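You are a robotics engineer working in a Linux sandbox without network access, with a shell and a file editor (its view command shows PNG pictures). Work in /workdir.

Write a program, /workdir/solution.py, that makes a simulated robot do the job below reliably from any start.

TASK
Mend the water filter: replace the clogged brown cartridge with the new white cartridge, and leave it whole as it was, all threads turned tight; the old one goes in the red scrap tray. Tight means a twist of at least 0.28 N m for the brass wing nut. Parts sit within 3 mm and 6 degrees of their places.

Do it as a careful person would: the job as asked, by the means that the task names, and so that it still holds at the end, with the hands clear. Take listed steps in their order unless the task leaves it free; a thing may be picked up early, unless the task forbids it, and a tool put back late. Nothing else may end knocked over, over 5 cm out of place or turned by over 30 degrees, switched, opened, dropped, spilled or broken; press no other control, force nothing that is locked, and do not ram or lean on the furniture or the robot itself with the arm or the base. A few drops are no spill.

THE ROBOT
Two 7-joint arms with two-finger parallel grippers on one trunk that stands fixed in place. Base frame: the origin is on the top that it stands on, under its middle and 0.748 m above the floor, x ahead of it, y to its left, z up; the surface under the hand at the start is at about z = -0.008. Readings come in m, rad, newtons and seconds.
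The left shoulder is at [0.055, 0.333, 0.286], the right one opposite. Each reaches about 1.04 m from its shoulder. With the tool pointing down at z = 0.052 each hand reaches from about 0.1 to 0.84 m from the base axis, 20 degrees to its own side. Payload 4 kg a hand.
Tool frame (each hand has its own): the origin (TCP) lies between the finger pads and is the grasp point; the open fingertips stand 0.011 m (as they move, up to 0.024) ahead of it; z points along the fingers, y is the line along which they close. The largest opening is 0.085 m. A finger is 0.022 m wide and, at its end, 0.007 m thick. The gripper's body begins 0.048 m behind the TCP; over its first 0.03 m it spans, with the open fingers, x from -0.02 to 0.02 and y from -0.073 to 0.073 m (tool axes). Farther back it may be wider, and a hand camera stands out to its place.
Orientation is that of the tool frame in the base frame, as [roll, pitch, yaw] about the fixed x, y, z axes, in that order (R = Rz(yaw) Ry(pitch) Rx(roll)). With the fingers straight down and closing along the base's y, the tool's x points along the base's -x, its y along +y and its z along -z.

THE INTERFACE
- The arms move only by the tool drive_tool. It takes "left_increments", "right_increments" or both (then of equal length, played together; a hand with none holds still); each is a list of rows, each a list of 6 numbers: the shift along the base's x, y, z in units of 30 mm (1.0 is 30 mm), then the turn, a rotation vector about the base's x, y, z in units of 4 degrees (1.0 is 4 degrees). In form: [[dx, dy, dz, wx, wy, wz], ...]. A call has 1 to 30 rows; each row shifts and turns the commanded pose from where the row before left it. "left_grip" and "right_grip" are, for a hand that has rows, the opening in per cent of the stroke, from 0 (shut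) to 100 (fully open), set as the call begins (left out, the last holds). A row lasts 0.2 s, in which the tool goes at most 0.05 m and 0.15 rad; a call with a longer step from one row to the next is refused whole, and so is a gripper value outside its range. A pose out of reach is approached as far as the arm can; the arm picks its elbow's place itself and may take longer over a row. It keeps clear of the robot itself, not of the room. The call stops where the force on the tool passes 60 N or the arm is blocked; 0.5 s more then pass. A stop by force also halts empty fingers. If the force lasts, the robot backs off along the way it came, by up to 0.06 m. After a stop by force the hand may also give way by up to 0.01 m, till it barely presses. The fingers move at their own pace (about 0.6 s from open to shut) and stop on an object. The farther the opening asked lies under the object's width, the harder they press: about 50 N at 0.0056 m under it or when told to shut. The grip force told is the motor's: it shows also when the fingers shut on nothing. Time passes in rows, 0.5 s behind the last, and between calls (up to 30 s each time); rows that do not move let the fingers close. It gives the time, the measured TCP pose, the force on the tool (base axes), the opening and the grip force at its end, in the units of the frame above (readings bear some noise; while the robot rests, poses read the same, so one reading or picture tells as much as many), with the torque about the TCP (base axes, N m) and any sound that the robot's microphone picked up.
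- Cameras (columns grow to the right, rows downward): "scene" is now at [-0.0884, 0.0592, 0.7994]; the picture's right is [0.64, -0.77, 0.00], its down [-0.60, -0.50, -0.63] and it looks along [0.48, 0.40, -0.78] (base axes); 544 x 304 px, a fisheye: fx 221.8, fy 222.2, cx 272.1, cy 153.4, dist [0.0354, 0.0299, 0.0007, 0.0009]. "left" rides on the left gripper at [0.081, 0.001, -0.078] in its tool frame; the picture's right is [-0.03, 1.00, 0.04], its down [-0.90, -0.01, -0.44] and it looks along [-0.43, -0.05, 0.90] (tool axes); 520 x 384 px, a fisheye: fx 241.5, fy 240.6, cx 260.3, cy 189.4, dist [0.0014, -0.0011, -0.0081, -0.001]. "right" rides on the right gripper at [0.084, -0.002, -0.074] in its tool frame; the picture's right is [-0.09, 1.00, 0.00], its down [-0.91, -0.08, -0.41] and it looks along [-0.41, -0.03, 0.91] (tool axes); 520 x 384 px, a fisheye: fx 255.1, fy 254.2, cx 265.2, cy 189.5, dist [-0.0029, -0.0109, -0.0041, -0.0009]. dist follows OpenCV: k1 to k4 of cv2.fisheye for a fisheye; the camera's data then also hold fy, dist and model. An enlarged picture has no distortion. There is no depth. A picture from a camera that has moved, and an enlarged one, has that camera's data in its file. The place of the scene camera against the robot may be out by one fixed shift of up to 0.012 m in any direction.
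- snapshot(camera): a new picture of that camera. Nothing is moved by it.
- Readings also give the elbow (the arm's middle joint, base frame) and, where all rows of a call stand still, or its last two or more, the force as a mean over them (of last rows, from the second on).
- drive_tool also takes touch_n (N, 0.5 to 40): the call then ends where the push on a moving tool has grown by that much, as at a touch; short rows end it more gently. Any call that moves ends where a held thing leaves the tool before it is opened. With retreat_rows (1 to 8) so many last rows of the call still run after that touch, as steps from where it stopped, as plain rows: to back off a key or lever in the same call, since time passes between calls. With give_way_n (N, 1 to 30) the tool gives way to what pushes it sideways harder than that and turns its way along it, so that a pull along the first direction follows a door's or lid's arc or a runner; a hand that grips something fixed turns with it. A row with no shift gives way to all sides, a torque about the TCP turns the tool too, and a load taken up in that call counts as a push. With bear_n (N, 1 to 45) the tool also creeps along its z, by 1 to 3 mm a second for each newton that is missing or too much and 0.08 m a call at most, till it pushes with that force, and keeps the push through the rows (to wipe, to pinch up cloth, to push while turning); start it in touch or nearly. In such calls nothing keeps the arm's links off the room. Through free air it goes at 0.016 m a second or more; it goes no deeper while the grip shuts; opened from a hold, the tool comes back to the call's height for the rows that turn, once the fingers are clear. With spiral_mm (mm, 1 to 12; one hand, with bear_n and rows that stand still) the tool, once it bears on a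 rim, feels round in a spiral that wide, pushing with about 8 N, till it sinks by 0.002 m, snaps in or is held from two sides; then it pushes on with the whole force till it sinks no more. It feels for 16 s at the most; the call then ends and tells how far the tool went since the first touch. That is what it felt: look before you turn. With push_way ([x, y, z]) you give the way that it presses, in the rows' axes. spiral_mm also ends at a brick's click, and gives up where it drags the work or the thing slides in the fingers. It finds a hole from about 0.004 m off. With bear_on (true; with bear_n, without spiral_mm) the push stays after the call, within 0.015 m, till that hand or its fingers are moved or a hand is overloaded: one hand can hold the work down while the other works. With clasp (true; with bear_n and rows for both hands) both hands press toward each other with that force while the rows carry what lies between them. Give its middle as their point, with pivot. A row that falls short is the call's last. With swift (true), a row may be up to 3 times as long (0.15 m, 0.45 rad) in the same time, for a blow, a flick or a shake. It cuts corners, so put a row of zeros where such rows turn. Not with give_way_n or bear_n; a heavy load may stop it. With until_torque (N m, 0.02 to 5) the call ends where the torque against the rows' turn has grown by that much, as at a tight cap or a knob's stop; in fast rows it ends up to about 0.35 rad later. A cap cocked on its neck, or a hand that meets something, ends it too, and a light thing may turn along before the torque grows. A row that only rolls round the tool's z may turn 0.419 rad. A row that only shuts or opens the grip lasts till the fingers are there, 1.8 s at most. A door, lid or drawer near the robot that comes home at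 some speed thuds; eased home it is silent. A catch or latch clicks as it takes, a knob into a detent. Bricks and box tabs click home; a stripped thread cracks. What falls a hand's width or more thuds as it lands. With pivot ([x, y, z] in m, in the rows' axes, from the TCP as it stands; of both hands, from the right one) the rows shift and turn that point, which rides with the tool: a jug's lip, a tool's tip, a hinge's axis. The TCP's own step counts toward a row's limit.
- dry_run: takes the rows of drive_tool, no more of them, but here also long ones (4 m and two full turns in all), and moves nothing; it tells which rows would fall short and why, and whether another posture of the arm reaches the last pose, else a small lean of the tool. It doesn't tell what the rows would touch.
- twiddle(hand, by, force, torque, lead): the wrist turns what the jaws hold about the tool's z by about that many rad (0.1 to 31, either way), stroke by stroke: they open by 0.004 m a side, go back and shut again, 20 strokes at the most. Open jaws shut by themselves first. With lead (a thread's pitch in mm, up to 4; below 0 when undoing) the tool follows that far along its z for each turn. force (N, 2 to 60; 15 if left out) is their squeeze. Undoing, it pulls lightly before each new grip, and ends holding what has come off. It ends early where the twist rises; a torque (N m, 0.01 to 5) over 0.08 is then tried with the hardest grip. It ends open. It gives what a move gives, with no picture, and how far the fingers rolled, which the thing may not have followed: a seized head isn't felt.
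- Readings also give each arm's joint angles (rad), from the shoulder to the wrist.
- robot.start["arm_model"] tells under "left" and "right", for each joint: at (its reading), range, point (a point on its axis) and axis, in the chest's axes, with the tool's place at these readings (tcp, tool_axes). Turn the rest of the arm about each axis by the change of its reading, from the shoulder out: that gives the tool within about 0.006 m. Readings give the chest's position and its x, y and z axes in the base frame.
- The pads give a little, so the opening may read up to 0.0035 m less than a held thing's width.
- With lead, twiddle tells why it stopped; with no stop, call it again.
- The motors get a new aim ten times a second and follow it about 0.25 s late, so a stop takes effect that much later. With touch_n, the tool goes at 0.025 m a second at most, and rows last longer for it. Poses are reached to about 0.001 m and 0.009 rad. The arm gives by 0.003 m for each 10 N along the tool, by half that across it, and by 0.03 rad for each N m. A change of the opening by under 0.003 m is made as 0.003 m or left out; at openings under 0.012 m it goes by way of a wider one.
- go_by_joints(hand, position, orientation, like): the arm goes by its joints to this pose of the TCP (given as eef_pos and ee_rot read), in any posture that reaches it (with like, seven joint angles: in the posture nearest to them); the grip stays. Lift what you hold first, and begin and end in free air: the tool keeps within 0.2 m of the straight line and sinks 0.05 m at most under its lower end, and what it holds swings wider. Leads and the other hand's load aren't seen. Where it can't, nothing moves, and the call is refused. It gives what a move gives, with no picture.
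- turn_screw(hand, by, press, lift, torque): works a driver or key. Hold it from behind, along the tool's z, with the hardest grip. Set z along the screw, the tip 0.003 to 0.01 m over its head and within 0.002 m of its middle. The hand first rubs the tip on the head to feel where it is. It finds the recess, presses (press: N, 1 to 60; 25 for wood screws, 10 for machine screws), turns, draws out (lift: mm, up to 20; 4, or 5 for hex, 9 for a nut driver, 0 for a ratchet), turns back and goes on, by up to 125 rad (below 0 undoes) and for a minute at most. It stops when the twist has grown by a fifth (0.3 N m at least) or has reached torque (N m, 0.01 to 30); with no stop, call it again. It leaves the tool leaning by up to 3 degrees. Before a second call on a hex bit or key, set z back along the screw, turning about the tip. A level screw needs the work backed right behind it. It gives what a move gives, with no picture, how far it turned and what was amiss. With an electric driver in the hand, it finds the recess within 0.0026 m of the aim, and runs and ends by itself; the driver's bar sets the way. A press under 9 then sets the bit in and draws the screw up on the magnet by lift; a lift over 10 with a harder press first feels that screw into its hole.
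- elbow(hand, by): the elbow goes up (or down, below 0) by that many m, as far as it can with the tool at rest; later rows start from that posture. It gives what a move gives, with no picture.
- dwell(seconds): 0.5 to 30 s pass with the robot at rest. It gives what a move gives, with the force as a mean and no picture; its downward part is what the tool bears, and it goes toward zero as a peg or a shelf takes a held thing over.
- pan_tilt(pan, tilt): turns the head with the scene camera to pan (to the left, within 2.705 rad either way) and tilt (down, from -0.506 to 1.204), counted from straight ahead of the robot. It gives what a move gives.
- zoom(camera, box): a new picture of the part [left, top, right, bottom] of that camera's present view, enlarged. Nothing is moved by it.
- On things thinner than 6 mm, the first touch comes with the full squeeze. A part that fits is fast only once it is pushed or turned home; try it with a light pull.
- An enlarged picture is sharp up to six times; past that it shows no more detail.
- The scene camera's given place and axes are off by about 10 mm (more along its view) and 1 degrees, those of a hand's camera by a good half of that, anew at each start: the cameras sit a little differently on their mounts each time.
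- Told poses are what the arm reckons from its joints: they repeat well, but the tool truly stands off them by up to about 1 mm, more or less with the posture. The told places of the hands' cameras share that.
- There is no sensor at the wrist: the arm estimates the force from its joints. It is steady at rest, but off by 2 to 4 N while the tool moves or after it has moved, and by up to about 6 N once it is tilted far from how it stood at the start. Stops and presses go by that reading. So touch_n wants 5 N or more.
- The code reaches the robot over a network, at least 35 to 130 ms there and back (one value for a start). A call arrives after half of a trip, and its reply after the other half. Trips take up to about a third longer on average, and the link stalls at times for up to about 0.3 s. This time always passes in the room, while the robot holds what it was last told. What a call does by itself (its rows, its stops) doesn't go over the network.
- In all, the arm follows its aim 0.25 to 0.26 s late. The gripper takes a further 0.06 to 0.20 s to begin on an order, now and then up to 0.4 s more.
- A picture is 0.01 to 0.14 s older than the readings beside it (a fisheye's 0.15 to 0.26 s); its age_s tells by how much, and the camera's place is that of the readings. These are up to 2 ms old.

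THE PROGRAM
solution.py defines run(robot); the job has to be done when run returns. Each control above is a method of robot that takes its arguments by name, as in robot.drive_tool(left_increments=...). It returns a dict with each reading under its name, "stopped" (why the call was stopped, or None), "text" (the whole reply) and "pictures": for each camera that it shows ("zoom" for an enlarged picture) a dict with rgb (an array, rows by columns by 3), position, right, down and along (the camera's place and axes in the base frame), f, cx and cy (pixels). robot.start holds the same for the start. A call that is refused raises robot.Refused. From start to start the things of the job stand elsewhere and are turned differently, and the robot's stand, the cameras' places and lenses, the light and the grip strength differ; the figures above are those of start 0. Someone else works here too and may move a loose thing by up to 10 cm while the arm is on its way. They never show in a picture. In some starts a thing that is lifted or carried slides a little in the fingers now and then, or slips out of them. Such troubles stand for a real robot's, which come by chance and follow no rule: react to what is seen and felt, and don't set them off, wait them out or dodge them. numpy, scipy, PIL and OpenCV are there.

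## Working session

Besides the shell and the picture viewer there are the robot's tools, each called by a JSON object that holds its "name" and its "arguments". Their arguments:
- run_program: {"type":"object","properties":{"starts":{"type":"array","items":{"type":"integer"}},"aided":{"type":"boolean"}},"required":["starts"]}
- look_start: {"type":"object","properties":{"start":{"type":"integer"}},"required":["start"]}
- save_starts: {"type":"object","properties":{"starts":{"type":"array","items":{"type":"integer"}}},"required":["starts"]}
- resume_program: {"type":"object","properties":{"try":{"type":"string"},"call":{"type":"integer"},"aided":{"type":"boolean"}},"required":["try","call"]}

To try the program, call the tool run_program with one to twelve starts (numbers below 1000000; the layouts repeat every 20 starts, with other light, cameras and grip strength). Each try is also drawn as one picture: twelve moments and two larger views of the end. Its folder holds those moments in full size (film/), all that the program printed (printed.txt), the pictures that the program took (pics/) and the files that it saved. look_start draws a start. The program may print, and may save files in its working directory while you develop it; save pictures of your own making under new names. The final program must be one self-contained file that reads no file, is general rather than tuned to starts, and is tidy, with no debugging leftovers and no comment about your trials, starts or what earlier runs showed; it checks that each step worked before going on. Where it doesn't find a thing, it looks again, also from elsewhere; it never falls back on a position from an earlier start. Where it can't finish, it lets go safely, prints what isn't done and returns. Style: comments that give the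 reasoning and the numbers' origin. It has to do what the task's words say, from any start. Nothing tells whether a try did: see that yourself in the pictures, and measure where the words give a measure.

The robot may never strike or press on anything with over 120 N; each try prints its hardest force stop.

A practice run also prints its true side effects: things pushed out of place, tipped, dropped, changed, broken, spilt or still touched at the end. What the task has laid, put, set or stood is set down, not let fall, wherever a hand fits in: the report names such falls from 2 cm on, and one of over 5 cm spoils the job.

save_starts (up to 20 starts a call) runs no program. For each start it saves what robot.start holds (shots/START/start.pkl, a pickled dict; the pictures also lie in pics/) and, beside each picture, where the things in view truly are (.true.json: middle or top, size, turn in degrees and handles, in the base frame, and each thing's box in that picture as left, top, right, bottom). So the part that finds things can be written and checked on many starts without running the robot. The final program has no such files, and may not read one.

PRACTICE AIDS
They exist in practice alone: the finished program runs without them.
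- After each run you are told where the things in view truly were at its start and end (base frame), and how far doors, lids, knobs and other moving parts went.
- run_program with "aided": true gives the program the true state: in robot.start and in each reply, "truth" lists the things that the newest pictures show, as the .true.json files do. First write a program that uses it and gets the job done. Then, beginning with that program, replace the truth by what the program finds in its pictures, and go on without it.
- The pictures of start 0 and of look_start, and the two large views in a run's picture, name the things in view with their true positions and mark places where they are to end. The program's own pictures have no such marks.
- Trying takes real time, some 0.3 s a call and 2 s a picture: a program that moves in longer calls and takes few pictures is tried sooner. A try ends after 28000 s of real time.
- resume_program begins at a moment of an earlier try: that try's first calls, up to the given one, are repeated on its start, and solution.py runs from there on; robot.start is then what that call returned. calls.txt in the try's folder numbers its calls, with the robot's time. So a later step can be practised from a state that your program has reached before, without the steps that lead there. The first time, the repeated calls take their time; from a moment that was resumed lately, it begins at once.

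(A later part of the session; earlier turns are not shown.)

View /workdir/pics/sheet0.png

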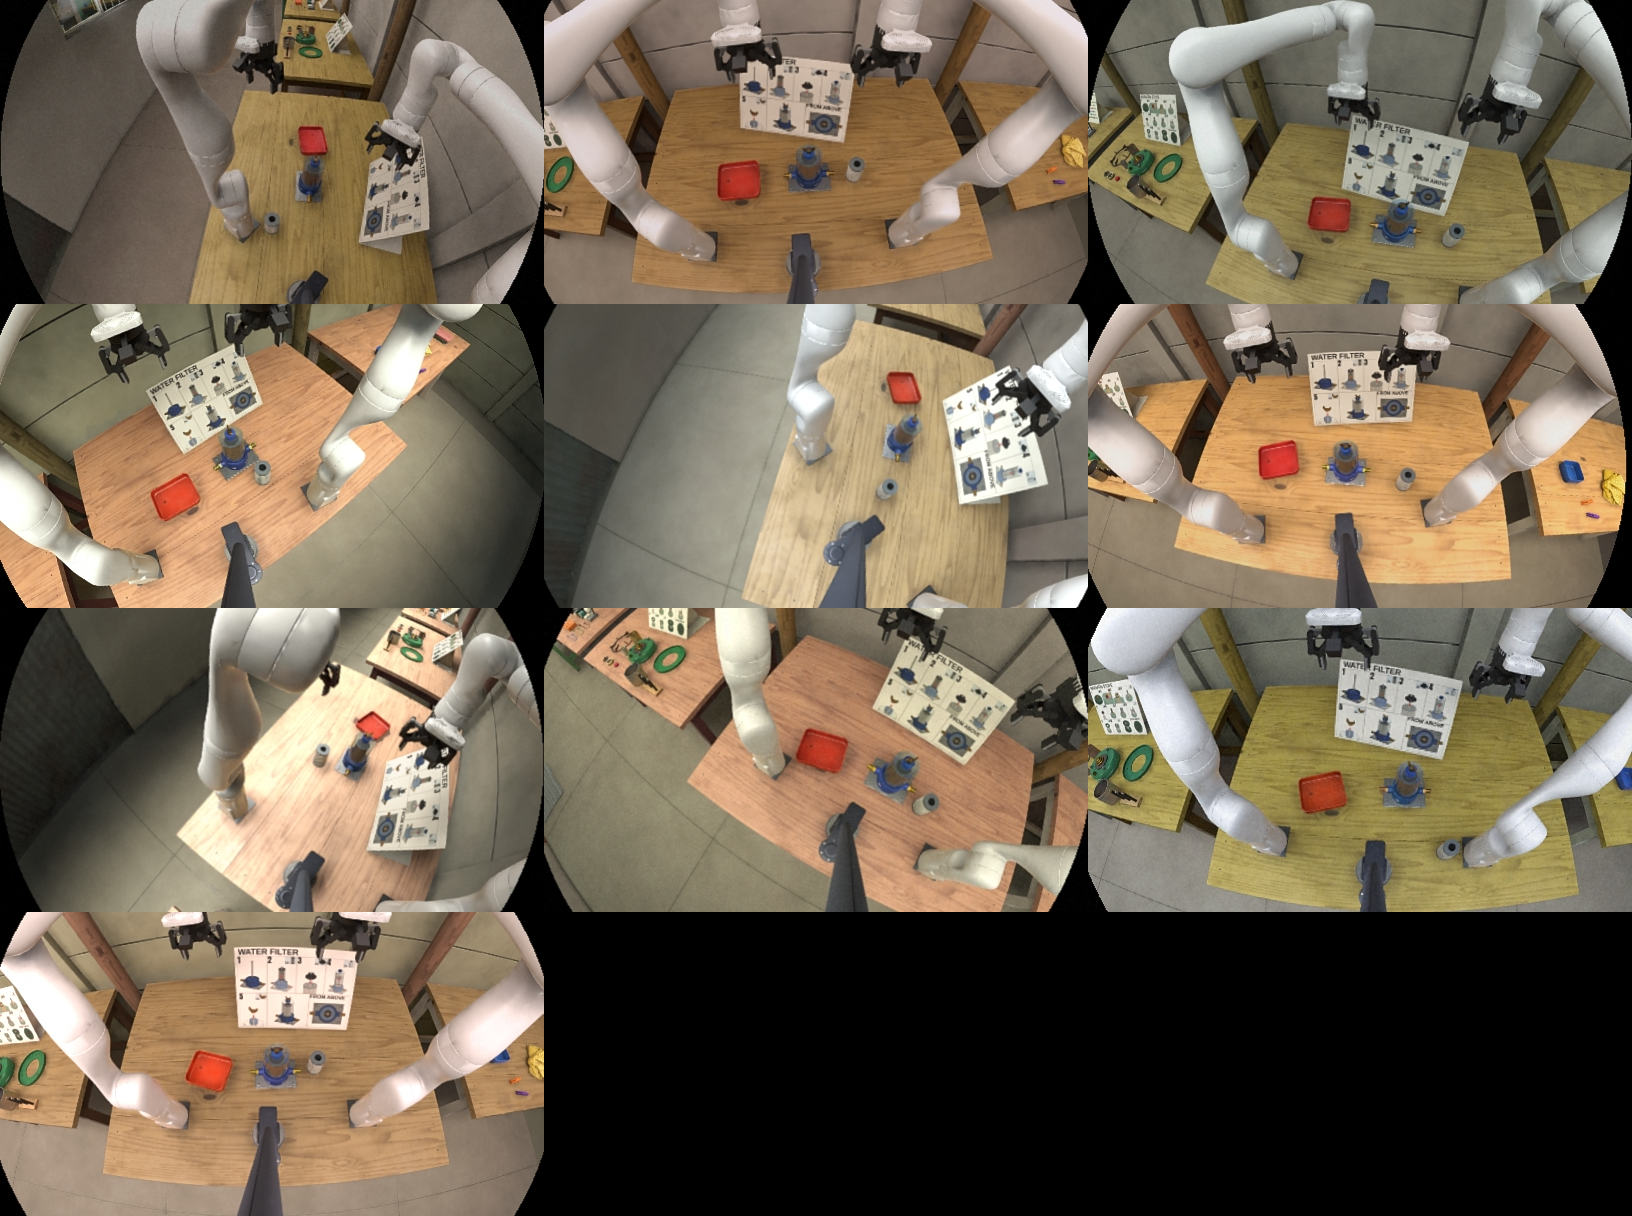

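View /workdir/pics/sheet1.png

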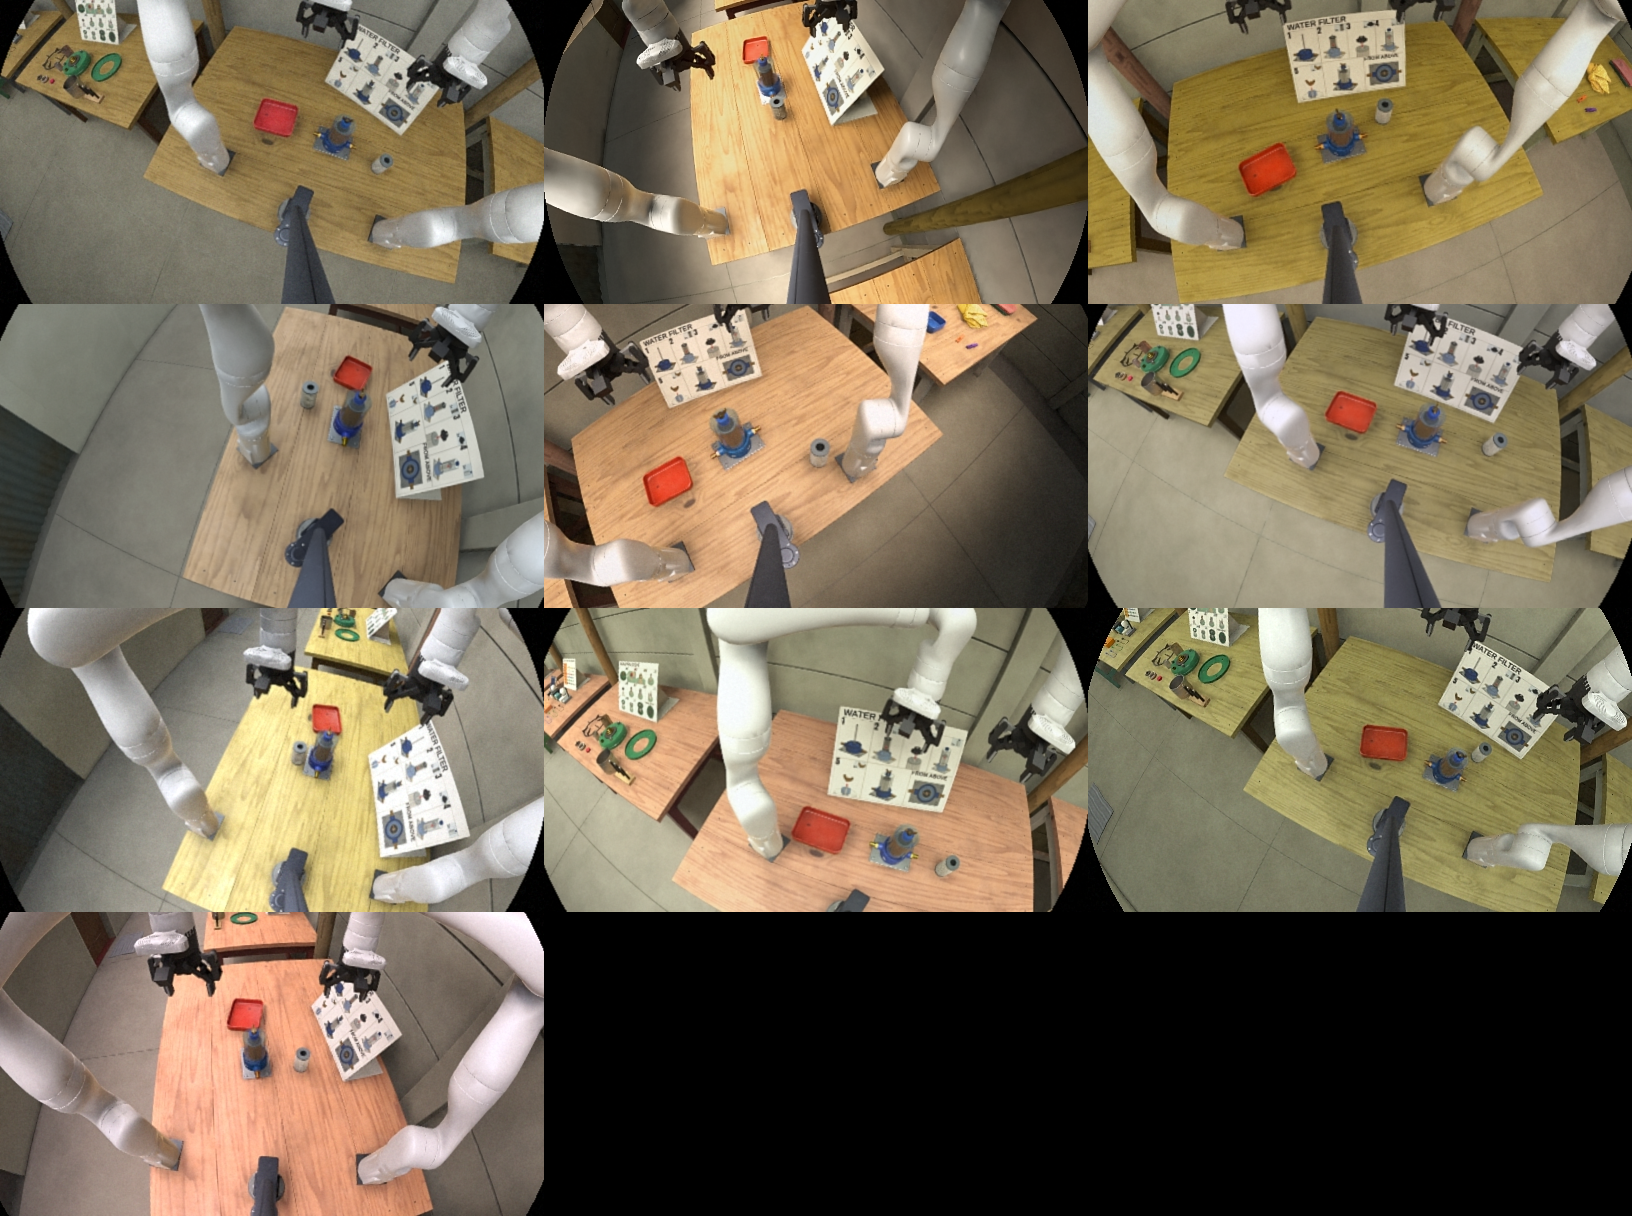

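```bash
cd /workdir && cat > solution.py <<'E'
import numpy as np, pickle, math
from scipy.spatial.transform import Rotation as Rot
from PIL import Image
def proj(p,P):
    d=np.asarray(P,float)-p['position']
    x,y,z=d@p['right'],d@p['down'],d@p['along']
    if p.get('model')=='fisheye':
        r=np.hypot(x,y); th=np.arctan2(r,z); k=p['dist']
        td=th*(1+k[0]*th**2+k[1]*th**4+k[2]*th**6+k[3]*th**8)
        return np.array([p['cx']+p['f']*td*x/r,p['cy']+p['fy']*td*y/r])
    return np.array([p['cx']+p['f']*x/z,p['cy']+p.get('fy',p['f'])*y/z])
class A:
    def __init__(s,robot): s.r=robot; s.last=robot.start
    def pose(s,h): return np.array(s.last[h+'_eef_pos']),Rot.from_euler('xyz',s.last[h+'_ee_rot'])
    def move(s,h,p,R=None,**kw):
        p0,R0=s.pose(h); R=R0 if R is None else R
        d=np.array(p)-p0; w=(R*R0.inv()).as_rotvec()
        n=max(1,math.ceil(max(np.linalg.norm(d)/0.04,np.linalg.norm(w)/0.13)))
        row=list(d/n/0.03)+list(np.degrees(w)/n/4)
        while n>0:
            s.last=s.r.drive_tool(**{h+'_increments':[row]*min(n,30)},**kw); n-=30
        return s.last
def run(robot):
    a=A(robot); T={t['name']:t for t in robot.start['truth']} if isinstance(robot.start['truth'],list) else robot.start['truth']
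    print(robot.start['truth'])
    print([x for x in dir(robot) if not x.startswith('_')])
    D=Rot.from_euler('xyz',[np.pi,0,np.pi])
    def zoom(cam,P,half,name):
        r=robot.snapshot(camera=cam); p=r['pictures'][cam]
        u,v=proj(p,P)
        z=robot.zoom(camera=cam,box=[int(u-half),int(v-half),int(u+half),int(v+half)])
        q=z['pictures']['zoom']
        print(name,z['text'],{k:(v if k!='rgb' else v.shape) for k,v in q.items()})
        Image.fromarray(q['rgb']).save(name+'.png')
    F=np.array(T['clear filter dome']['centre']); L=np.array(T['leaflet']['centre']); W=np.array(T['white cartridge']['centre'])
    r=a.move('left',[0.3,0.35,0.42],D); print(r['text'], r.keys(), r['pictures'].keys())
    a.move('right',[0.36,-0.02,0.33],Rot.from_euler('y',-0.5)*D)
    zoom('right',L,150,'leaf')
    for i,dy in enumerate([0.1,0,-0.1]):
        zoom('right',L+[0,dy,0.05],60,'leafa%d'%i)
        zoom('right',L+[-0.04,dy,-0.05],60,'leafb%d'%i)
    a.move('right',F+[0,0,0.14],D)
    zoom('right',F+[0,0,0.04],100,'f0')
    zoom('right',F+[0,0,0.08],45,'f1')
    a.move('right',F+[-0.08,0,0.14],D)
    a.move('right',F+[0,-0.13,0.14],Rot.from_euler('z',1.57)*D)
    a.move('right',F+[0,-0.09,0.03],Rot.from_euler('z',1.57)*Rot.from_euler('y',-0.2)*D)
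    zoom('right',F,120,'f2')
    zoom('right',F+[0,0,0.06],50,'f3')
    a.move('right',W+[0,0,0.14],Rot.from_euler('z',1.57)*D)
    zoom('right',W,70,'w0')
E
```

```text
(no output)
```

{"name": "run_program", "arguments": {"starts": [1], "aided": true}}

```text
start 1: the program crashed; ended at 17 s after 26 calls; force stops 0; side effects: none; picture: runs/003_start1/film.png
truly, at the start (base frame, m): white cartridge middle [0.292, -0.2, 0.037], turned -159.0 degrees; black sealing cap middle [0.299, -0.041, 0.131], turned -91.0 degrees; clear filter dome middle [0.299, -0.041, 0.102], turned -91.0 degrees; brass wing nut middle [0.299, -0.041, 0.18], turned -91.0 degrees; clogged brown cartridge middle [0.299, -0.041, 0.081], turned -91.0 degrees; bore scrap top [0.297, 0.209, -0.004], turned -87.0 degrees; leaflet middle [0.579, -0.007, 0.124], turned -105.0 degrees; red scrap tray middle [0.297, 0.209, 0.007], turned -87.0 degrees
truly, at the end (base frame, m): white cartridge middle [0.292, -0.2, 0.037], turned -159.0 degrees; black sealing cap middle [0.299, -0.041, 0.131], turned -91.0 degrees; clear filter dome middle [0.299, -0.041, 0.102], turned -91.0 degrees; brass wing nut middle [0.299, -0.041, 0.18], turned -91.0 degrees; clogged brown cartridge middle [0.299, -0.041, 0.081], turned -91.0 degrees; bore scrap top [0.297, 0.209, -0.004], turned -87.0 degrees; leaflet middle [0.579, -0.007, 0.124], turned -105.0 degrees; red scrap tray middle [0.297, 0.209, 0.007], turned -87.0 degrees
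 array([ 0.2573, -0.0146,  0.3619]), 'right': array([-0.0152,  0.9976,  0.0682]), 'down': array([ 0.5174, -0.0505,  0.8543]), 'along': array([ 0.8556,  0.0483, -0.5155]), 'f': 992.2, 'cx': 290.2, 'cy': 244.1, 'age_s': 0.248, 'rgb': (520, 520, 3)}
leafb1 3.78 times; it has an f, cx and cy of its own {'position': array([ 0.2573, -0.0146,  0.3619]), 'right': array([-0.0152,  0.9976,  0.0682]), 'down': array([ 0.5175, -0.0505,  0.8543]), 'along': array([ 0.8556,  0.0483, -0.5155]), 'f': 914.0, 'cx': 308.3, 'cy': 525.3, 'age_s': 0.241, 'rgb': (520, 520, 3)}
leafa2 3.71 times; it has an f, cx and cy of its own {'position': array([ 0.2573, -0.0145,  0.3619]), 'right': array([-0.0151,  0.9976,  0.0681]), 'down': array([ 0.5174, -0.0505,  0.8543]), 'along': array([ 0.8556,  0.0482, -0.5154]), 'f': 897.6, 'cx': 560.1, 'cy': 230.6, 'age_s': 0.234, 'rgb': (520, 520, 3)}
leafb2 3.44 times; it has an f, cx and cy of its own {'position': array([ 0.2573, -0.0145,  0.3618]), 'right': array([-0.0152,  0.9976,  0.068 ]), 'down': array([ 0.5175, -0.0504,  0.8543]), 'along': array([ 0.8556,  0.0482, -0.5155]), 'f': 830.9, 'cx': 553.5, 'cy': 506.4, 'age_s': 0.261, 'rgb': (520, 520, 3)}
f0 2.13 times; it has an f, cx and cy of its own {'position': array([ 0.2236, -0.0357,  0.3193]), 'right': array([0.0163, 0.9978, 0.0629]), 'down': array([ 0.86  , -0.046 ,  0.5082]), 'along': array([ 0.5101,  0.0458, -0.8589]), 'f': 514.9, 'cx': 319.3, 'cy': 352.8, 'age_s': 0.237, 'rgb': (520, 520, 3)}
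f1 5.53 times; it has an f, cx and cy of its own {'position': array([ 0.2238, -0.0358,  0.3193]), 'right': array([0.0166, 0.9979, 0.0627]), 'down': array([ 0.86  , -0.0462,  0.5082]), 'along': array([ 0.51  ,  0.0455, -0.8589]), 'f': 1336.9, 'cx': 375.4, 'cy': 304.1, 'age_s': 0.241, 'rgb': (520, 520, 3)}
Traceback (most recent call last):
  File "solution.py", line 48, in run
    zoom('right',F,120,'f2')
    ~~~~^^^^^^^^^^^^^^^^^^^^
  File "solution.py", line 31, in zoom
    z=robot.zoom(camera=cam,box=[int(u-half),int(v-half),int(u+half),int(v+half)])
Refused: 399 is not a number from 0 to 384
```

```bash
cd /workdir/runs/003_start1 && ls -R . | head -80; head -c 4500 printed.txt; cat calls.txt | cut -c1-200 | head -8
```

```text
.:
calls.txt
f0.png
f1.png
film
film.png
leaf.png
leafa0.png
leafa1.png
leafa2.png
leafb0.png
leafb1.png
leafb2.png
pics
printed.txt
solution.py

./film:
00_0s.png
01_0s.png
02_5s.png
03_5s.png
04_5s.png
05_5s.png
06_16s.png
07_16s.png
08_16s.png
09_16s.png
10_17s.png
11_17s.png

./pics:
000_left.json
000_left.png
000_right.json
000_right.png
000_scene.json
000_scene.png
003_right.json
003_right.png
004_zoom.json
004_zoom.png
005_right.json
005_right.png
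006_zoom.json
006_zoom.png
007_right.json
007_right.png
008_zoom.json
008_zoom.png
009_right.json
009_right.png
010_zoom.json
010_zoom.png
012_right.json
012_right.png
013_zoom.json
013_zoom.png
014_right.json
014_right.png
015_zoom.json
015_zoom.png
016_right.json
016_right.png
017_zoom.json
017_zoom.png
019_right.json
019_right.png
020_zoom.json
020_zoom.png
021_right.json
021_right.png
022_zoom.json
022_zoom.png
027_right.json
027_right.png
[{'name': 'white cartridge', 'centre': [0.292, -0.2, 0.037], 'size': [0.053, 0.053, 0.091], 'yaw': -159.0, 'tilt': 0, 'foot_top_z': [-0.008, 0.082]}, {'name': 'black sealing cap', 'centre': [0.299, -0.041, 0.131], 'size': [0.043, 0.043, 0.024], 'yaw': -91.0, 'tilt': 0, 'foot_top_z': [0.119, 0.143]}, {'name': 'clear filter dome', 'centre': [0.299, -0.041, 0.102], 'size': [0.08, 0.08, 0.133], 'yaw': -91.0, 'tilt': 0, 'foot_top_z': [0.036, 0.169]}, {'name': 'brass wing nut', 'centre': [0.299, -0.041, 0.18], 'size': [0.038, 0.017, 0.022], 'yaw': -91.0, 'tilt': 0, 'foot_top_z': [0.169, 0.191]}, {'name': 'clogged brown cartridge', 'centre': [0.299, -0.041, 0.081], 'size': [0.053, 0.053, 0.091], 'yaw': -91.0, 'tilt': 0, 'foot_top_z': [0.036, 0.127]}, {'name': 'bore scrap', 'top': [0.297, 0.209, -0.004], 'size': [0.147, 0.133], 'yaw': -87.0}, {'name': 'leaflet', 'centre': [0.579, -0.007, 0.124], 'size': [0.42, 0.193, 0.265], 'yaw': -105.0, 'tilt': 0, 'foot_top_z': [-0.008, 0.257]}, {'name': 'red scrap tray', 'centre': [0.297, 0.209, 0.007], 'size': [0.153, 0.139, 0.03], 'yaw': -87.0, 'tilt': 0, 'foot_top_z': [-0.008, 0.022]}]
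['Refused', 'start']
clock: 2.2
left_eef_pos: [0.2989, 0.35, 0.4199]
left_ee_rot: [-3.14, -0.001, -3.142]
left_ft_force: [1.0, 0.6, -0.5]
left_torque: [-0.13, 0.1, 0.17]
left_gripper_width: 0.0852
left_gripper_force: 0.0
left_joint angles: [0.56, -0.22, 0.48, 1.665, 0.099, 1.672, 3.061]
left_elbow: [-0.0119, 0.3819, 0.6971]
right_eef_pos: [0.3149, -0.205, 0.4261]
right_ee_rot: [3.14, -0.002, -3.141]
right_ft_force: [0.0, 0.1, 0.1]
right_torque: [0.01, 0.01, 0.02]
right_gripper_width: 0.0852
right_gripper_force: 0.1
right_joint angles: [1.401, -0.138, 0.812, 1.564, 0.098, 1.672, 2.557]
right_elbow: [0.0579, -0.383, 0.7029]
left joints allow a turn about the tool's z of: [0.0, -6.283]
chest position: [0.0, 0.0001, 0.2859]
chest axes: [[1.0, 0.0, 0.0], [0.0, 1.0, 0.0], [0.0, 0.0, 1.0]]
head pan, tilt: [-0.093, 1.012] dict_keys(['stopped', 'text', 'clock', 'left_eef_pos', 'left_ee_rot', 'left_ft_force', 'left_torque', 'left_gripper_width', 'left_gripper_force', 'left_joint angles', 'left_elbow', 'right_eef_pos', 'right_ee_rot', 'right_ft_force', 'right_torque', 'right_gripper_width', 'right_gripper_force', 'right_joint angles', 'right_elbow', "left joints allow a turn about the tool's z of", 'chest position', 'chest axes', 'head pan, tilt', 'truth', 'pictures']) dict_keys([])
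leaf 1.12 times; it has an f, cx and cy of its own {'position': array([ 0.2572, -0.0142,  0.3617]), 'right': array([-0.0153,  0.9977,  0.0673]), 'down': array([ 0.5174, -0.0497,  0.8543]), 'along': array([ 0.8557,  0.0479, -0.5154]), 'f': 270.7, 'cx': 283.4, 'cy': 316.3, 'age_s': 0.234, 'rgb': (520, 520, 3)}
leafa0 3.87 times; it has an f, cx and cy of its own {'position': array([ 0.2572, -0.0145,  0.3618]), 'right': array([-0.0154,  0.9976,  0.0677]), 'down': array([ 0.5174, -0.0501,  0.8543]), 'along': array([ 0.8556,  0.0482, -0.5154]), 'f': 934.6, 'cx': 16.2, 'cy': 262.2, 'age_s': 0.251, 'rgb': (520, 520, 3)}
leafb0 3.58 times; it has an f, cx and cy of its own {'position': array([ 0.2573, -0.0146,  0.3618]), 'right': array([-0.0153,  0.9976,  0.068 ]), 'down': array([ 0.5174, -0.0504,  0.8543]), 'along': array([ 0.8556,  0.0483, -0.5155]), 'f': 865.7, 'cx': 50.2, 'cy': 528.9, 'age_s': 0.254, 'rgb': (520, 520, 3)}
leafa1 4.11 times; it has an f, cx and cy of its own {'position': array([ 0.2573, -0.0146,  0.3619]), 'right': array([-0.0152,  0.9976,  0.0682]), 'down': array([ 0.5174, -0.0505,  0.8543]), 'along': array([ 0.8556,  0.0483, -0.5155]), 'f': 992.2, 'cx': 290.2, 'cy': 244.1, 'age_s': 0.248, 'rgb': (520, 520, 3)}
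leafb1 3.78 times; it has an f, cx and cy of its own {'position': array([ 0.2573, -0.0146,  0.3619]), 'right': array([-0.0152,  0.9976,  0.0682]), 'down': array([ 0.5175, -0.0505,  0.8543]), 'along': array([ 0.8556,  0.0483, -0.5155]), 'f': 914.0, 'cx': 308.3, 'cy': 525.3, 'age_s': 0.241, 'rgb': (520, 520, 3)}
leafa2 3.71 times; it has an f, cx and cy of its own {'position': array([ 0.2573, -0.0145,  0.3619]), 'right': array([-0.0151,  0.9976,  0.0681]), 'down': array([ 0.5174, -0.0505,  0.8543]), 'along': array([ 0.8556,  0.0482, -0.5154]), 'f': 897.6, 'cx': 560.1, 'cy': 230.6, 'age_s': 0.234, 'rgb': (520, 520, 3)}
leafb2 3.44 times; it has an f, cx and cy of its own {'position': array([ 0.2573, -0.0145,  0.3618]), 'right': array([-0.0152,  0.9976,  0.068 ]), 'down': array([ 0.5175, -0.0504,  0.8543]), 'along': arr1 2.2 s drive_tool
2 4.1 s drive_tool
3 4.2 s snapshot
4 4.2 s zoom
5 4.4 s snapshot
6 4.5 s zoom
7 4.7 s snapshot
8 4.8 s zoom
```

View /workdir/runs/003_start1/film.png

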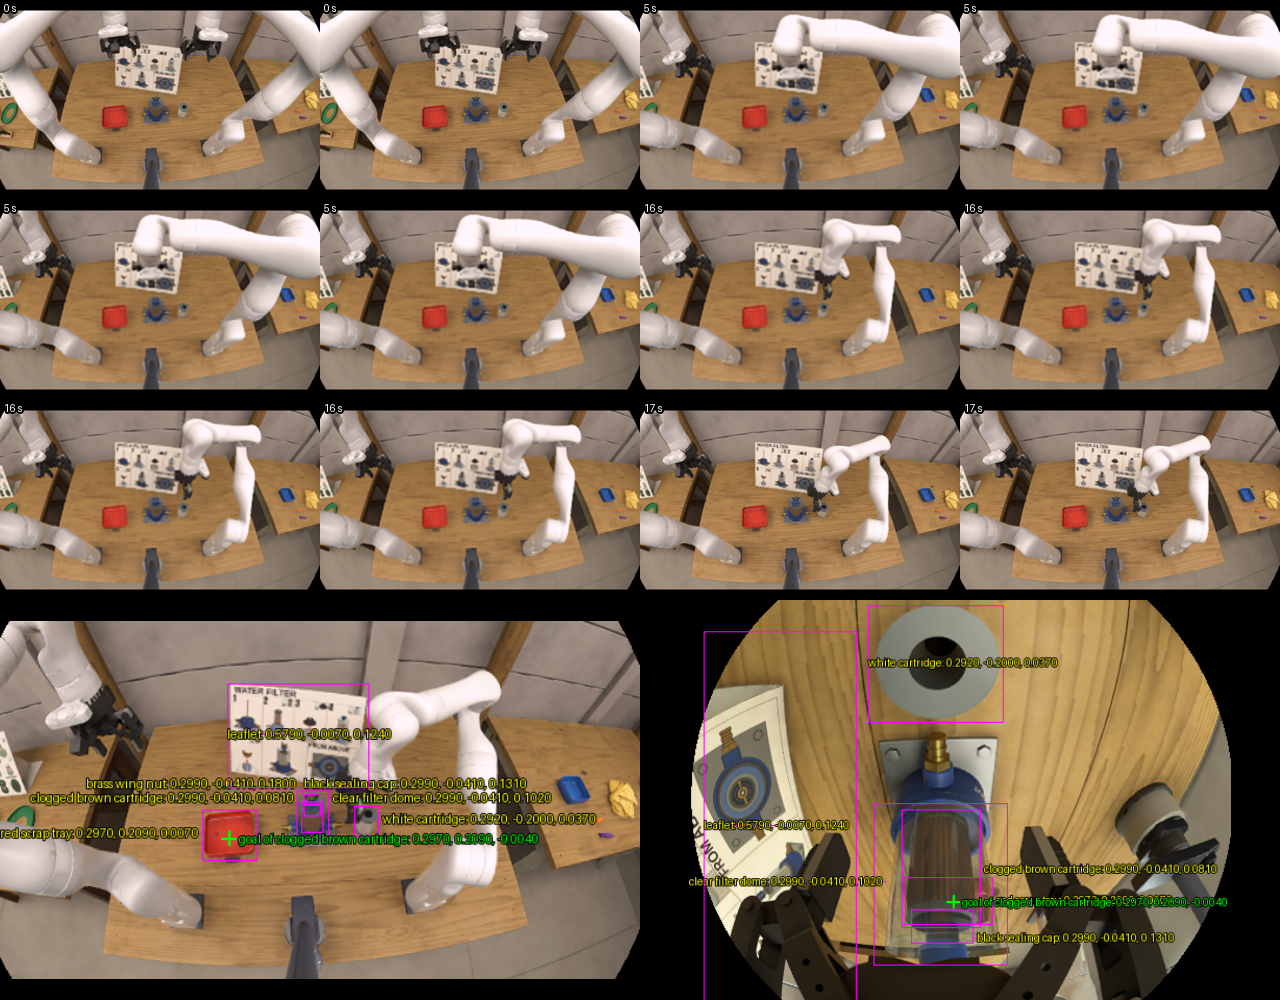

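```bash
cd /workdir && cat > mont.py <<'E'
import sys,numpy as np
from PIL import Image, ImageDraw
# usage: mont.py out cols size rot files...
out,cols,size,rot=sys.argv[1],int(sys.argv[2]),int(sys.argv[3]),int(sys.argv[4])
ims=[]
for f in sys.argv[5:]:
    im=Image.open(f).convert('RGB').rotate(rot,expand=True); k=size/im.size[0]
    im=im.resize((size,int(im.size[1]*k)),Image.LANCZOS)
    ImageDraw.Draw(im).text((3,3),f.replace('runs/','').replace('pics/','').replace('.png',''),fill=(255,0,255)); ims.append(im)
h=max(i.size[1] for i in ims); rows=-(-len(ims)//cols)
M=Image.new('RGB',(cols*size,rows*h))
for i,im in enumerate(ims): M.paste(im,((i%cols)*size,(i//cols)*h))
M.save(out)
E
R=runs/003_start1; python3 mont.py pics/m.png 3 520 180 $R/leafa[012].png $R/leafb[012].png;  python3 mont.py pics/m2.png 2 780 180 $R/f0.png $R/f1.png $R/pics/027_right.png $R/pics/019_right.png
```

```text
(no output)
```

View /workdir/pics/m.png

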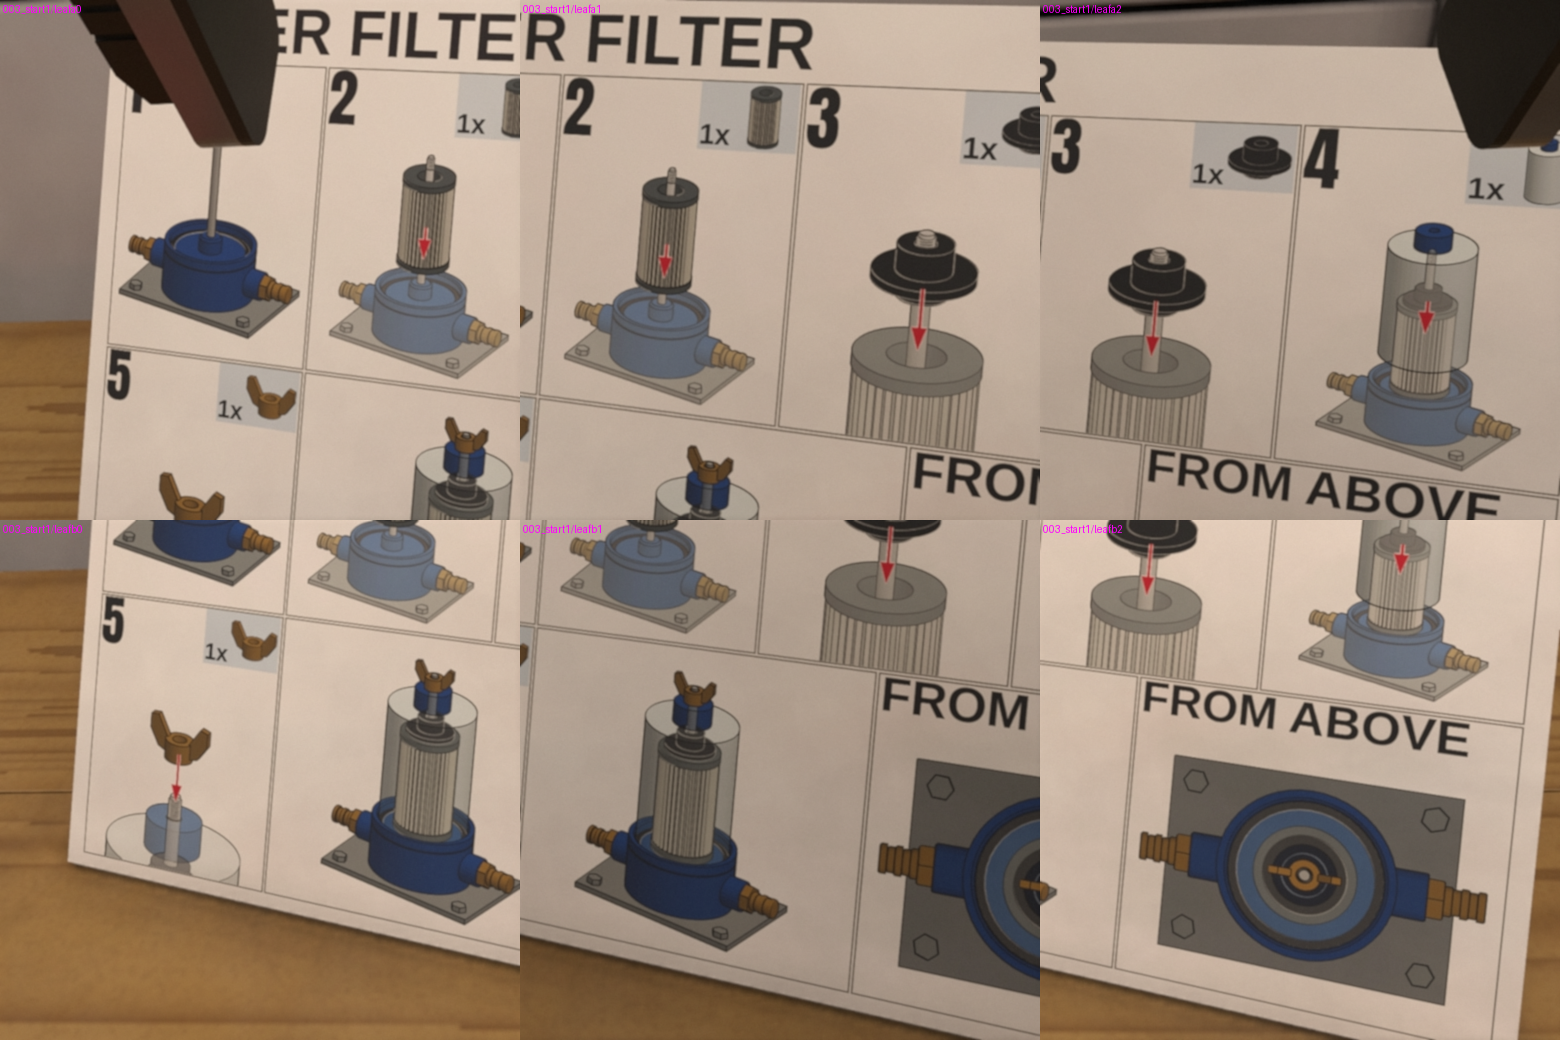

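View /workdir/pics/m2.png

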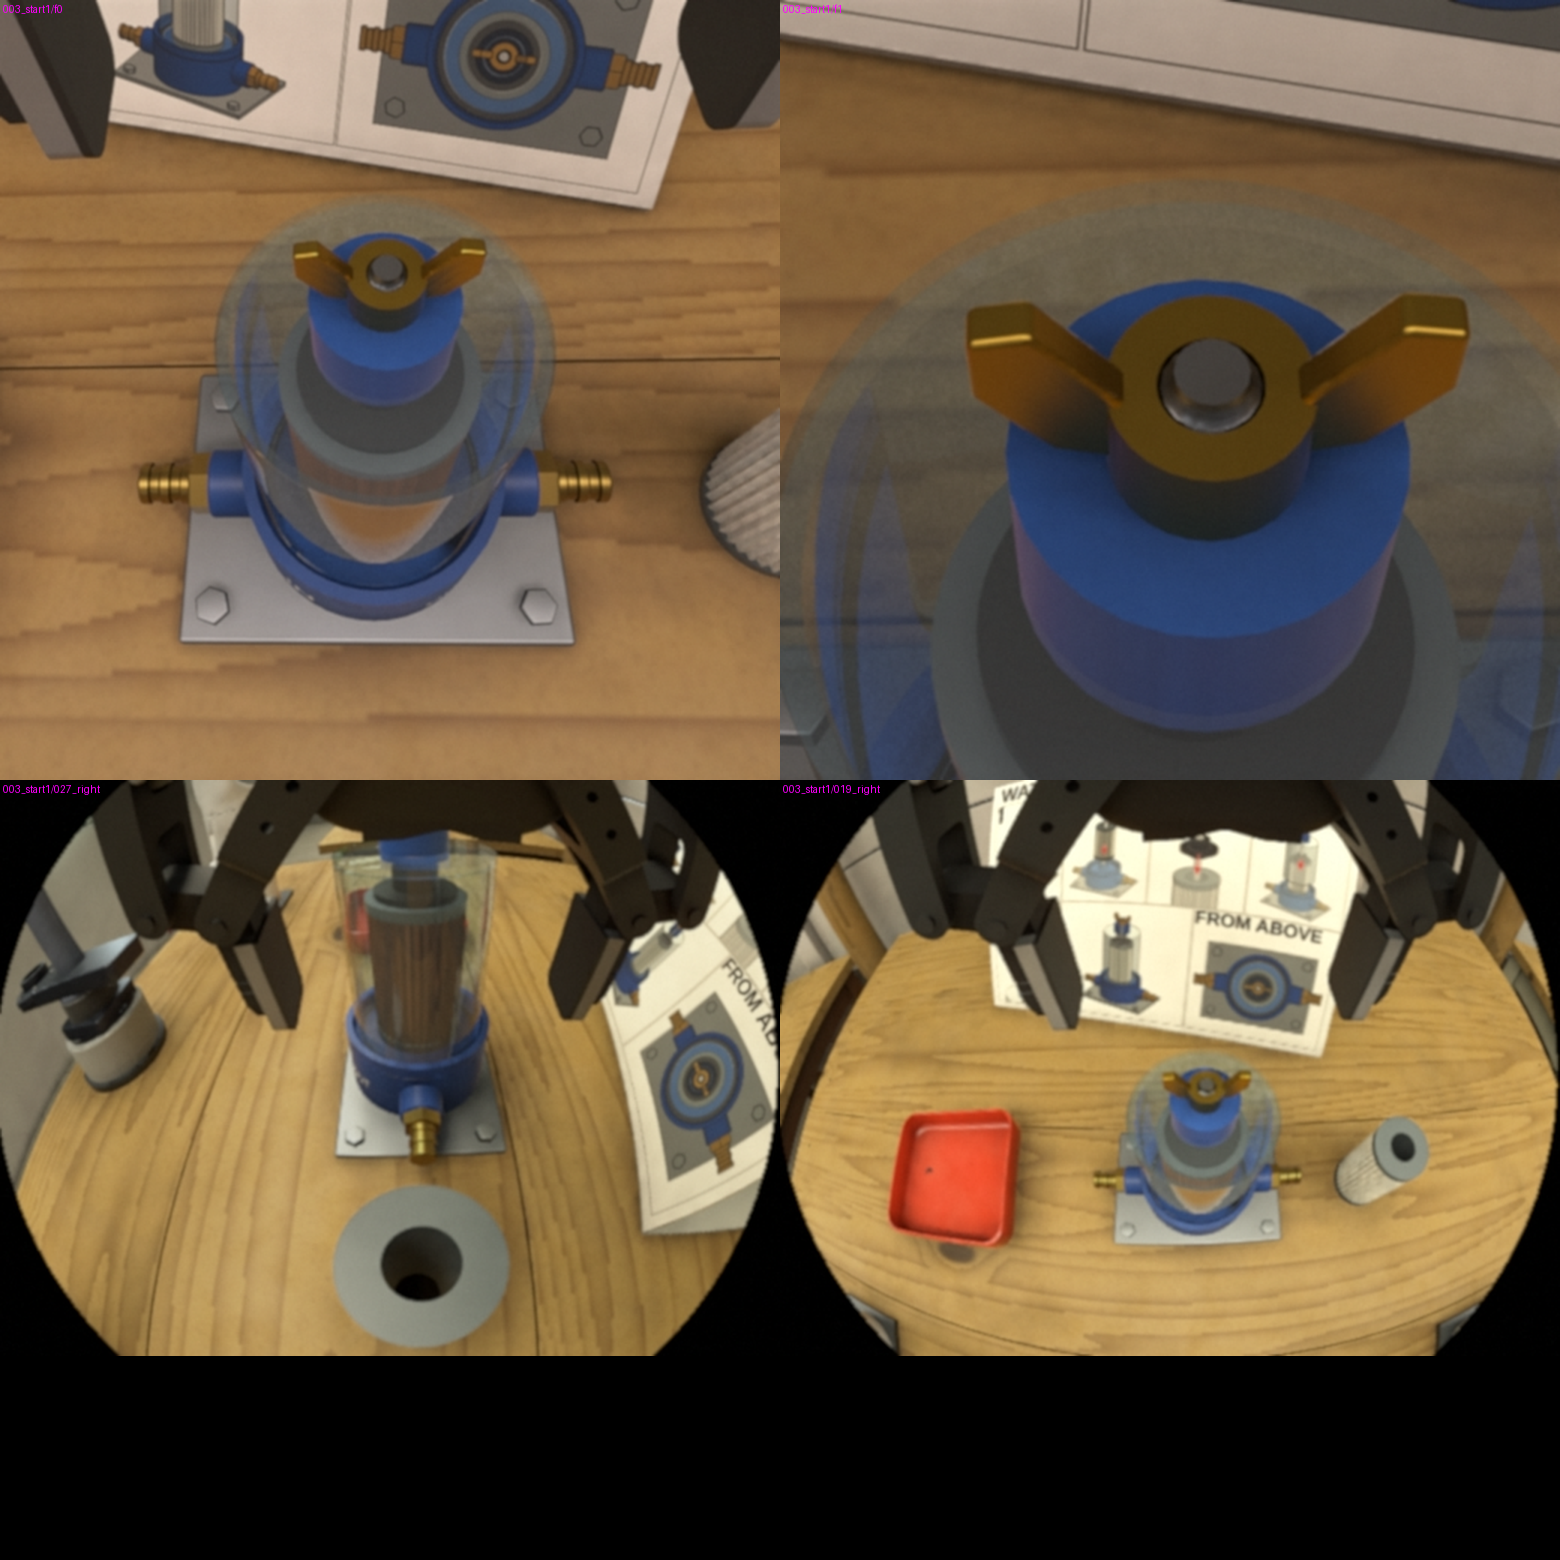

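```bash
cd /workdir && mkdir -p dev && cat > dev/lib.py <<'E'
import numpy as np, pickle, math, time
from scipy.spatial.transform import Rotation as Rot
from PIL import Image
np.set_printoptions(precision=4,suppress=True,linewidth=200)
def proj(p,P):
    d=np.asarray(P,float)-p['position']
    x,y,z=d@p['right'],d@p['down'],d@p['along']
    if p.get('model')=='fisheye':
        r=np.hypot(x,y); th=np.arctan2(r,z); k=p['dist']
        td=th*(1+k[0]*th**2+k[1]*th**4+k[2]*th**6+k[3]*th**8)
        return np.array([p['cx']+p['f']*td*x/r,p['cy']+p['fy']*td*y/r])
    return np.array([p['cx']+p['f']*x/z,p['cy']+p.get('fy',p['f'])*y/z])
def down(psi,tilt=0): return Rot.from_euler('z',psi)*Rot.from_euler('x',np.pi)*Rot.from_euler('y',tilt)
class A:
    def __init__(s,robot,h):
        s.r=robot; s.last=robot.start; s.h=h; s.p,s.R=s.pose(); s.log=[]
        pic=robot.start['pictures'].get(h) or robot.snapshot(camera=h)['pictures'][h]
        s.pic=pic; s.cp=s.R.inv().apply(pic['position']-s.p); s.cR=s.R.inv().apply([pic[k] for k in('right','down','along')])
    def pose(s): return np.array(s.last[s.h+'_eef_pos']),Rot.from_euler('xyz',s.last[s.h+'_ee_rot'])
    def sync(s): s.p,s.R=s.pose()
    def rows(s,d,w,n,grip=None,still=0,**kw):
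        d=np.array(d,float); w=np.array(w,float)
        rows=[[float(v) for v in list(d/n/0.03)+list(np.degrees(w)/n/4)]]*n+[[0]*6]*still
        if grip is not None: kw[s.h+'_grip']=grip/0.085*100
        while rows:
            s.last=s.r.drive_tool(**{s.h+'_increments':rows[:30]},**kw); rows=rows[30:]
            if s.last['stopped']: break
        s.p=s.p+d; s.R=Rot.from_rotvec(w)*s.R
        return s.last
    def move(s,p,R=None,v=0.04,**kw):
        R=s.R if R is None else R
        d=np.array(p)-s.p; w=(R*s.R.inv()).as_rotvec()
        return s.rows(d,w,max(1,math.ceil(max(np.linalg.norm(d)/v,np.linalg.norm(w)/0.13))),**kw)
    def spin(s,a,dz=0,step=0.14,**kw):
        return s.rows([0,0,dz],[0,0,a],max(1,math.ceil(abs(a)/step)),**kw)
    def grip(s,w): return s.rows([0,0,0],[0,0,0],1,grip=w)
    def show(s,tag,names=()):
        r=s.last; h=s.h; p,R=s.pose()
        extra=[l for l in r['text'].split('\n') if not l.startswith(('left_','right_','chest','head','clock','left joints','right joints'))]
        print(f"{tag} t={r['clock']} p={p} dp={np.round((p-s.p)*1000,1)} dR={np.round((R*s.R.inv()).as_rotvec(),3)} F={r[h+'_ft_force']} T={r[h+'_torque']} w={r[h+'_gripper_width']} g={r[h+'_gripper_force']} q7={r[h+'_joint angles'][6]} {r['stopped'] or ''} {extra or ''}")
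        for t in r.get('truth',[]):
            if any(n in t['name'] for n in names): print('      ',t['name'],t.get('centre'),t['yaw'],t.get('tilt'),t.get('foot_top_z'))
    def zoom(s,P,half,name=None):
        p,R=s.pose(); pic=dict(s.pic); pic['position']=p+R.apply(s.cp)
        pic['right'],pic['down'],pic['along']=R.apply(s.cR)
        u,v=proj(pic,P); u=np.clip(u,half,520-half); v=np.clip(v,half,384-half)
        s.last=s.r.zoom(camera=s.h,box=[int(u-half),int(v-half),int(u+half),int(v+half)])
        s.log.append((name,s.last))
        if name: Image.fromarray(s.last['pictures']['zoom']['rgb']).save(name+'.png')
    def snap(s,name=None):
        s.last=s.r.snapshot(camera=s.h); s.log.append((name,s.last))
        if name: Image.fromarray(s.last['pictures'][s.h]['rgb']).save(name+'.png')
E
cat > dev/e2.py <<'E'
def run(robot):
    t0=time.time()
    T={t['name']:t for t in robot.start['truth']}
    L=A(robot,'left'); a=A(robot,'right')
    L.move([0.4,0.4,0.42],down(np.pi/2)); L.show('L')
    N=T['brass wing nut']; c=np.array(N['centre']); zb=N['foot_top_z'][0]
    psi=np.radians(N['yaw'])
    a.move([c[0],c[1],0.26],down(psi+np.pi)); a.show('above')
    a.last=robot.dwell(seconds=1); a.show('dw')
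    a.last=robot.dwell(seconds=2); a.show('dw')
    a.spin(-np.pi,step=0.4,grip=0.05); a.show('spun')
    a.last=robot.dwell(seconds=1); a.show('dw')
    a.move([c[0],c[1],zb+0.026],v=0.01); a.show('low')
    a.last=robot.dwell(seconds=1); a.show('dw')
    a.zoom(c,60,'n0')
    a.grip(0); a.show('grip',['nut'])
    a.last=robot.dwell(seconds=1); a.show('dw')
    a.zoom(c,60,'n1')
    for k in range(6):
        a.spin(np.pi/36,step=0.05); a.show('turn',['nut'])
    for k in range(5):
        a.spin(np.pi/6,step=0.14); a.show('turn',['nut'])
    a.zoom(c,60,'n2')
    for k in range(12):
        a.grip(0.05); a.show('open',['nut'])
        a.spin(-np.pi,step=0.4)
        zb=[t for t in a.last['truth'] if 'nut' in t['name']][0]['foot_top_z'][0]
        a.move([c[0],c[1],zb+0.026]); a.show('back')
        a.grip(0); a.show('grip')
        a.spin(np.pi,step=0.3); a.show('turn',['nut'])
        if k%3==0: a.zoom(c,60,'n%d'%(3+k//3))
    print(time.time()-t0)
E
cat dev/lib.py dev/e2.py > solution.py
```

```text
(no output)
```

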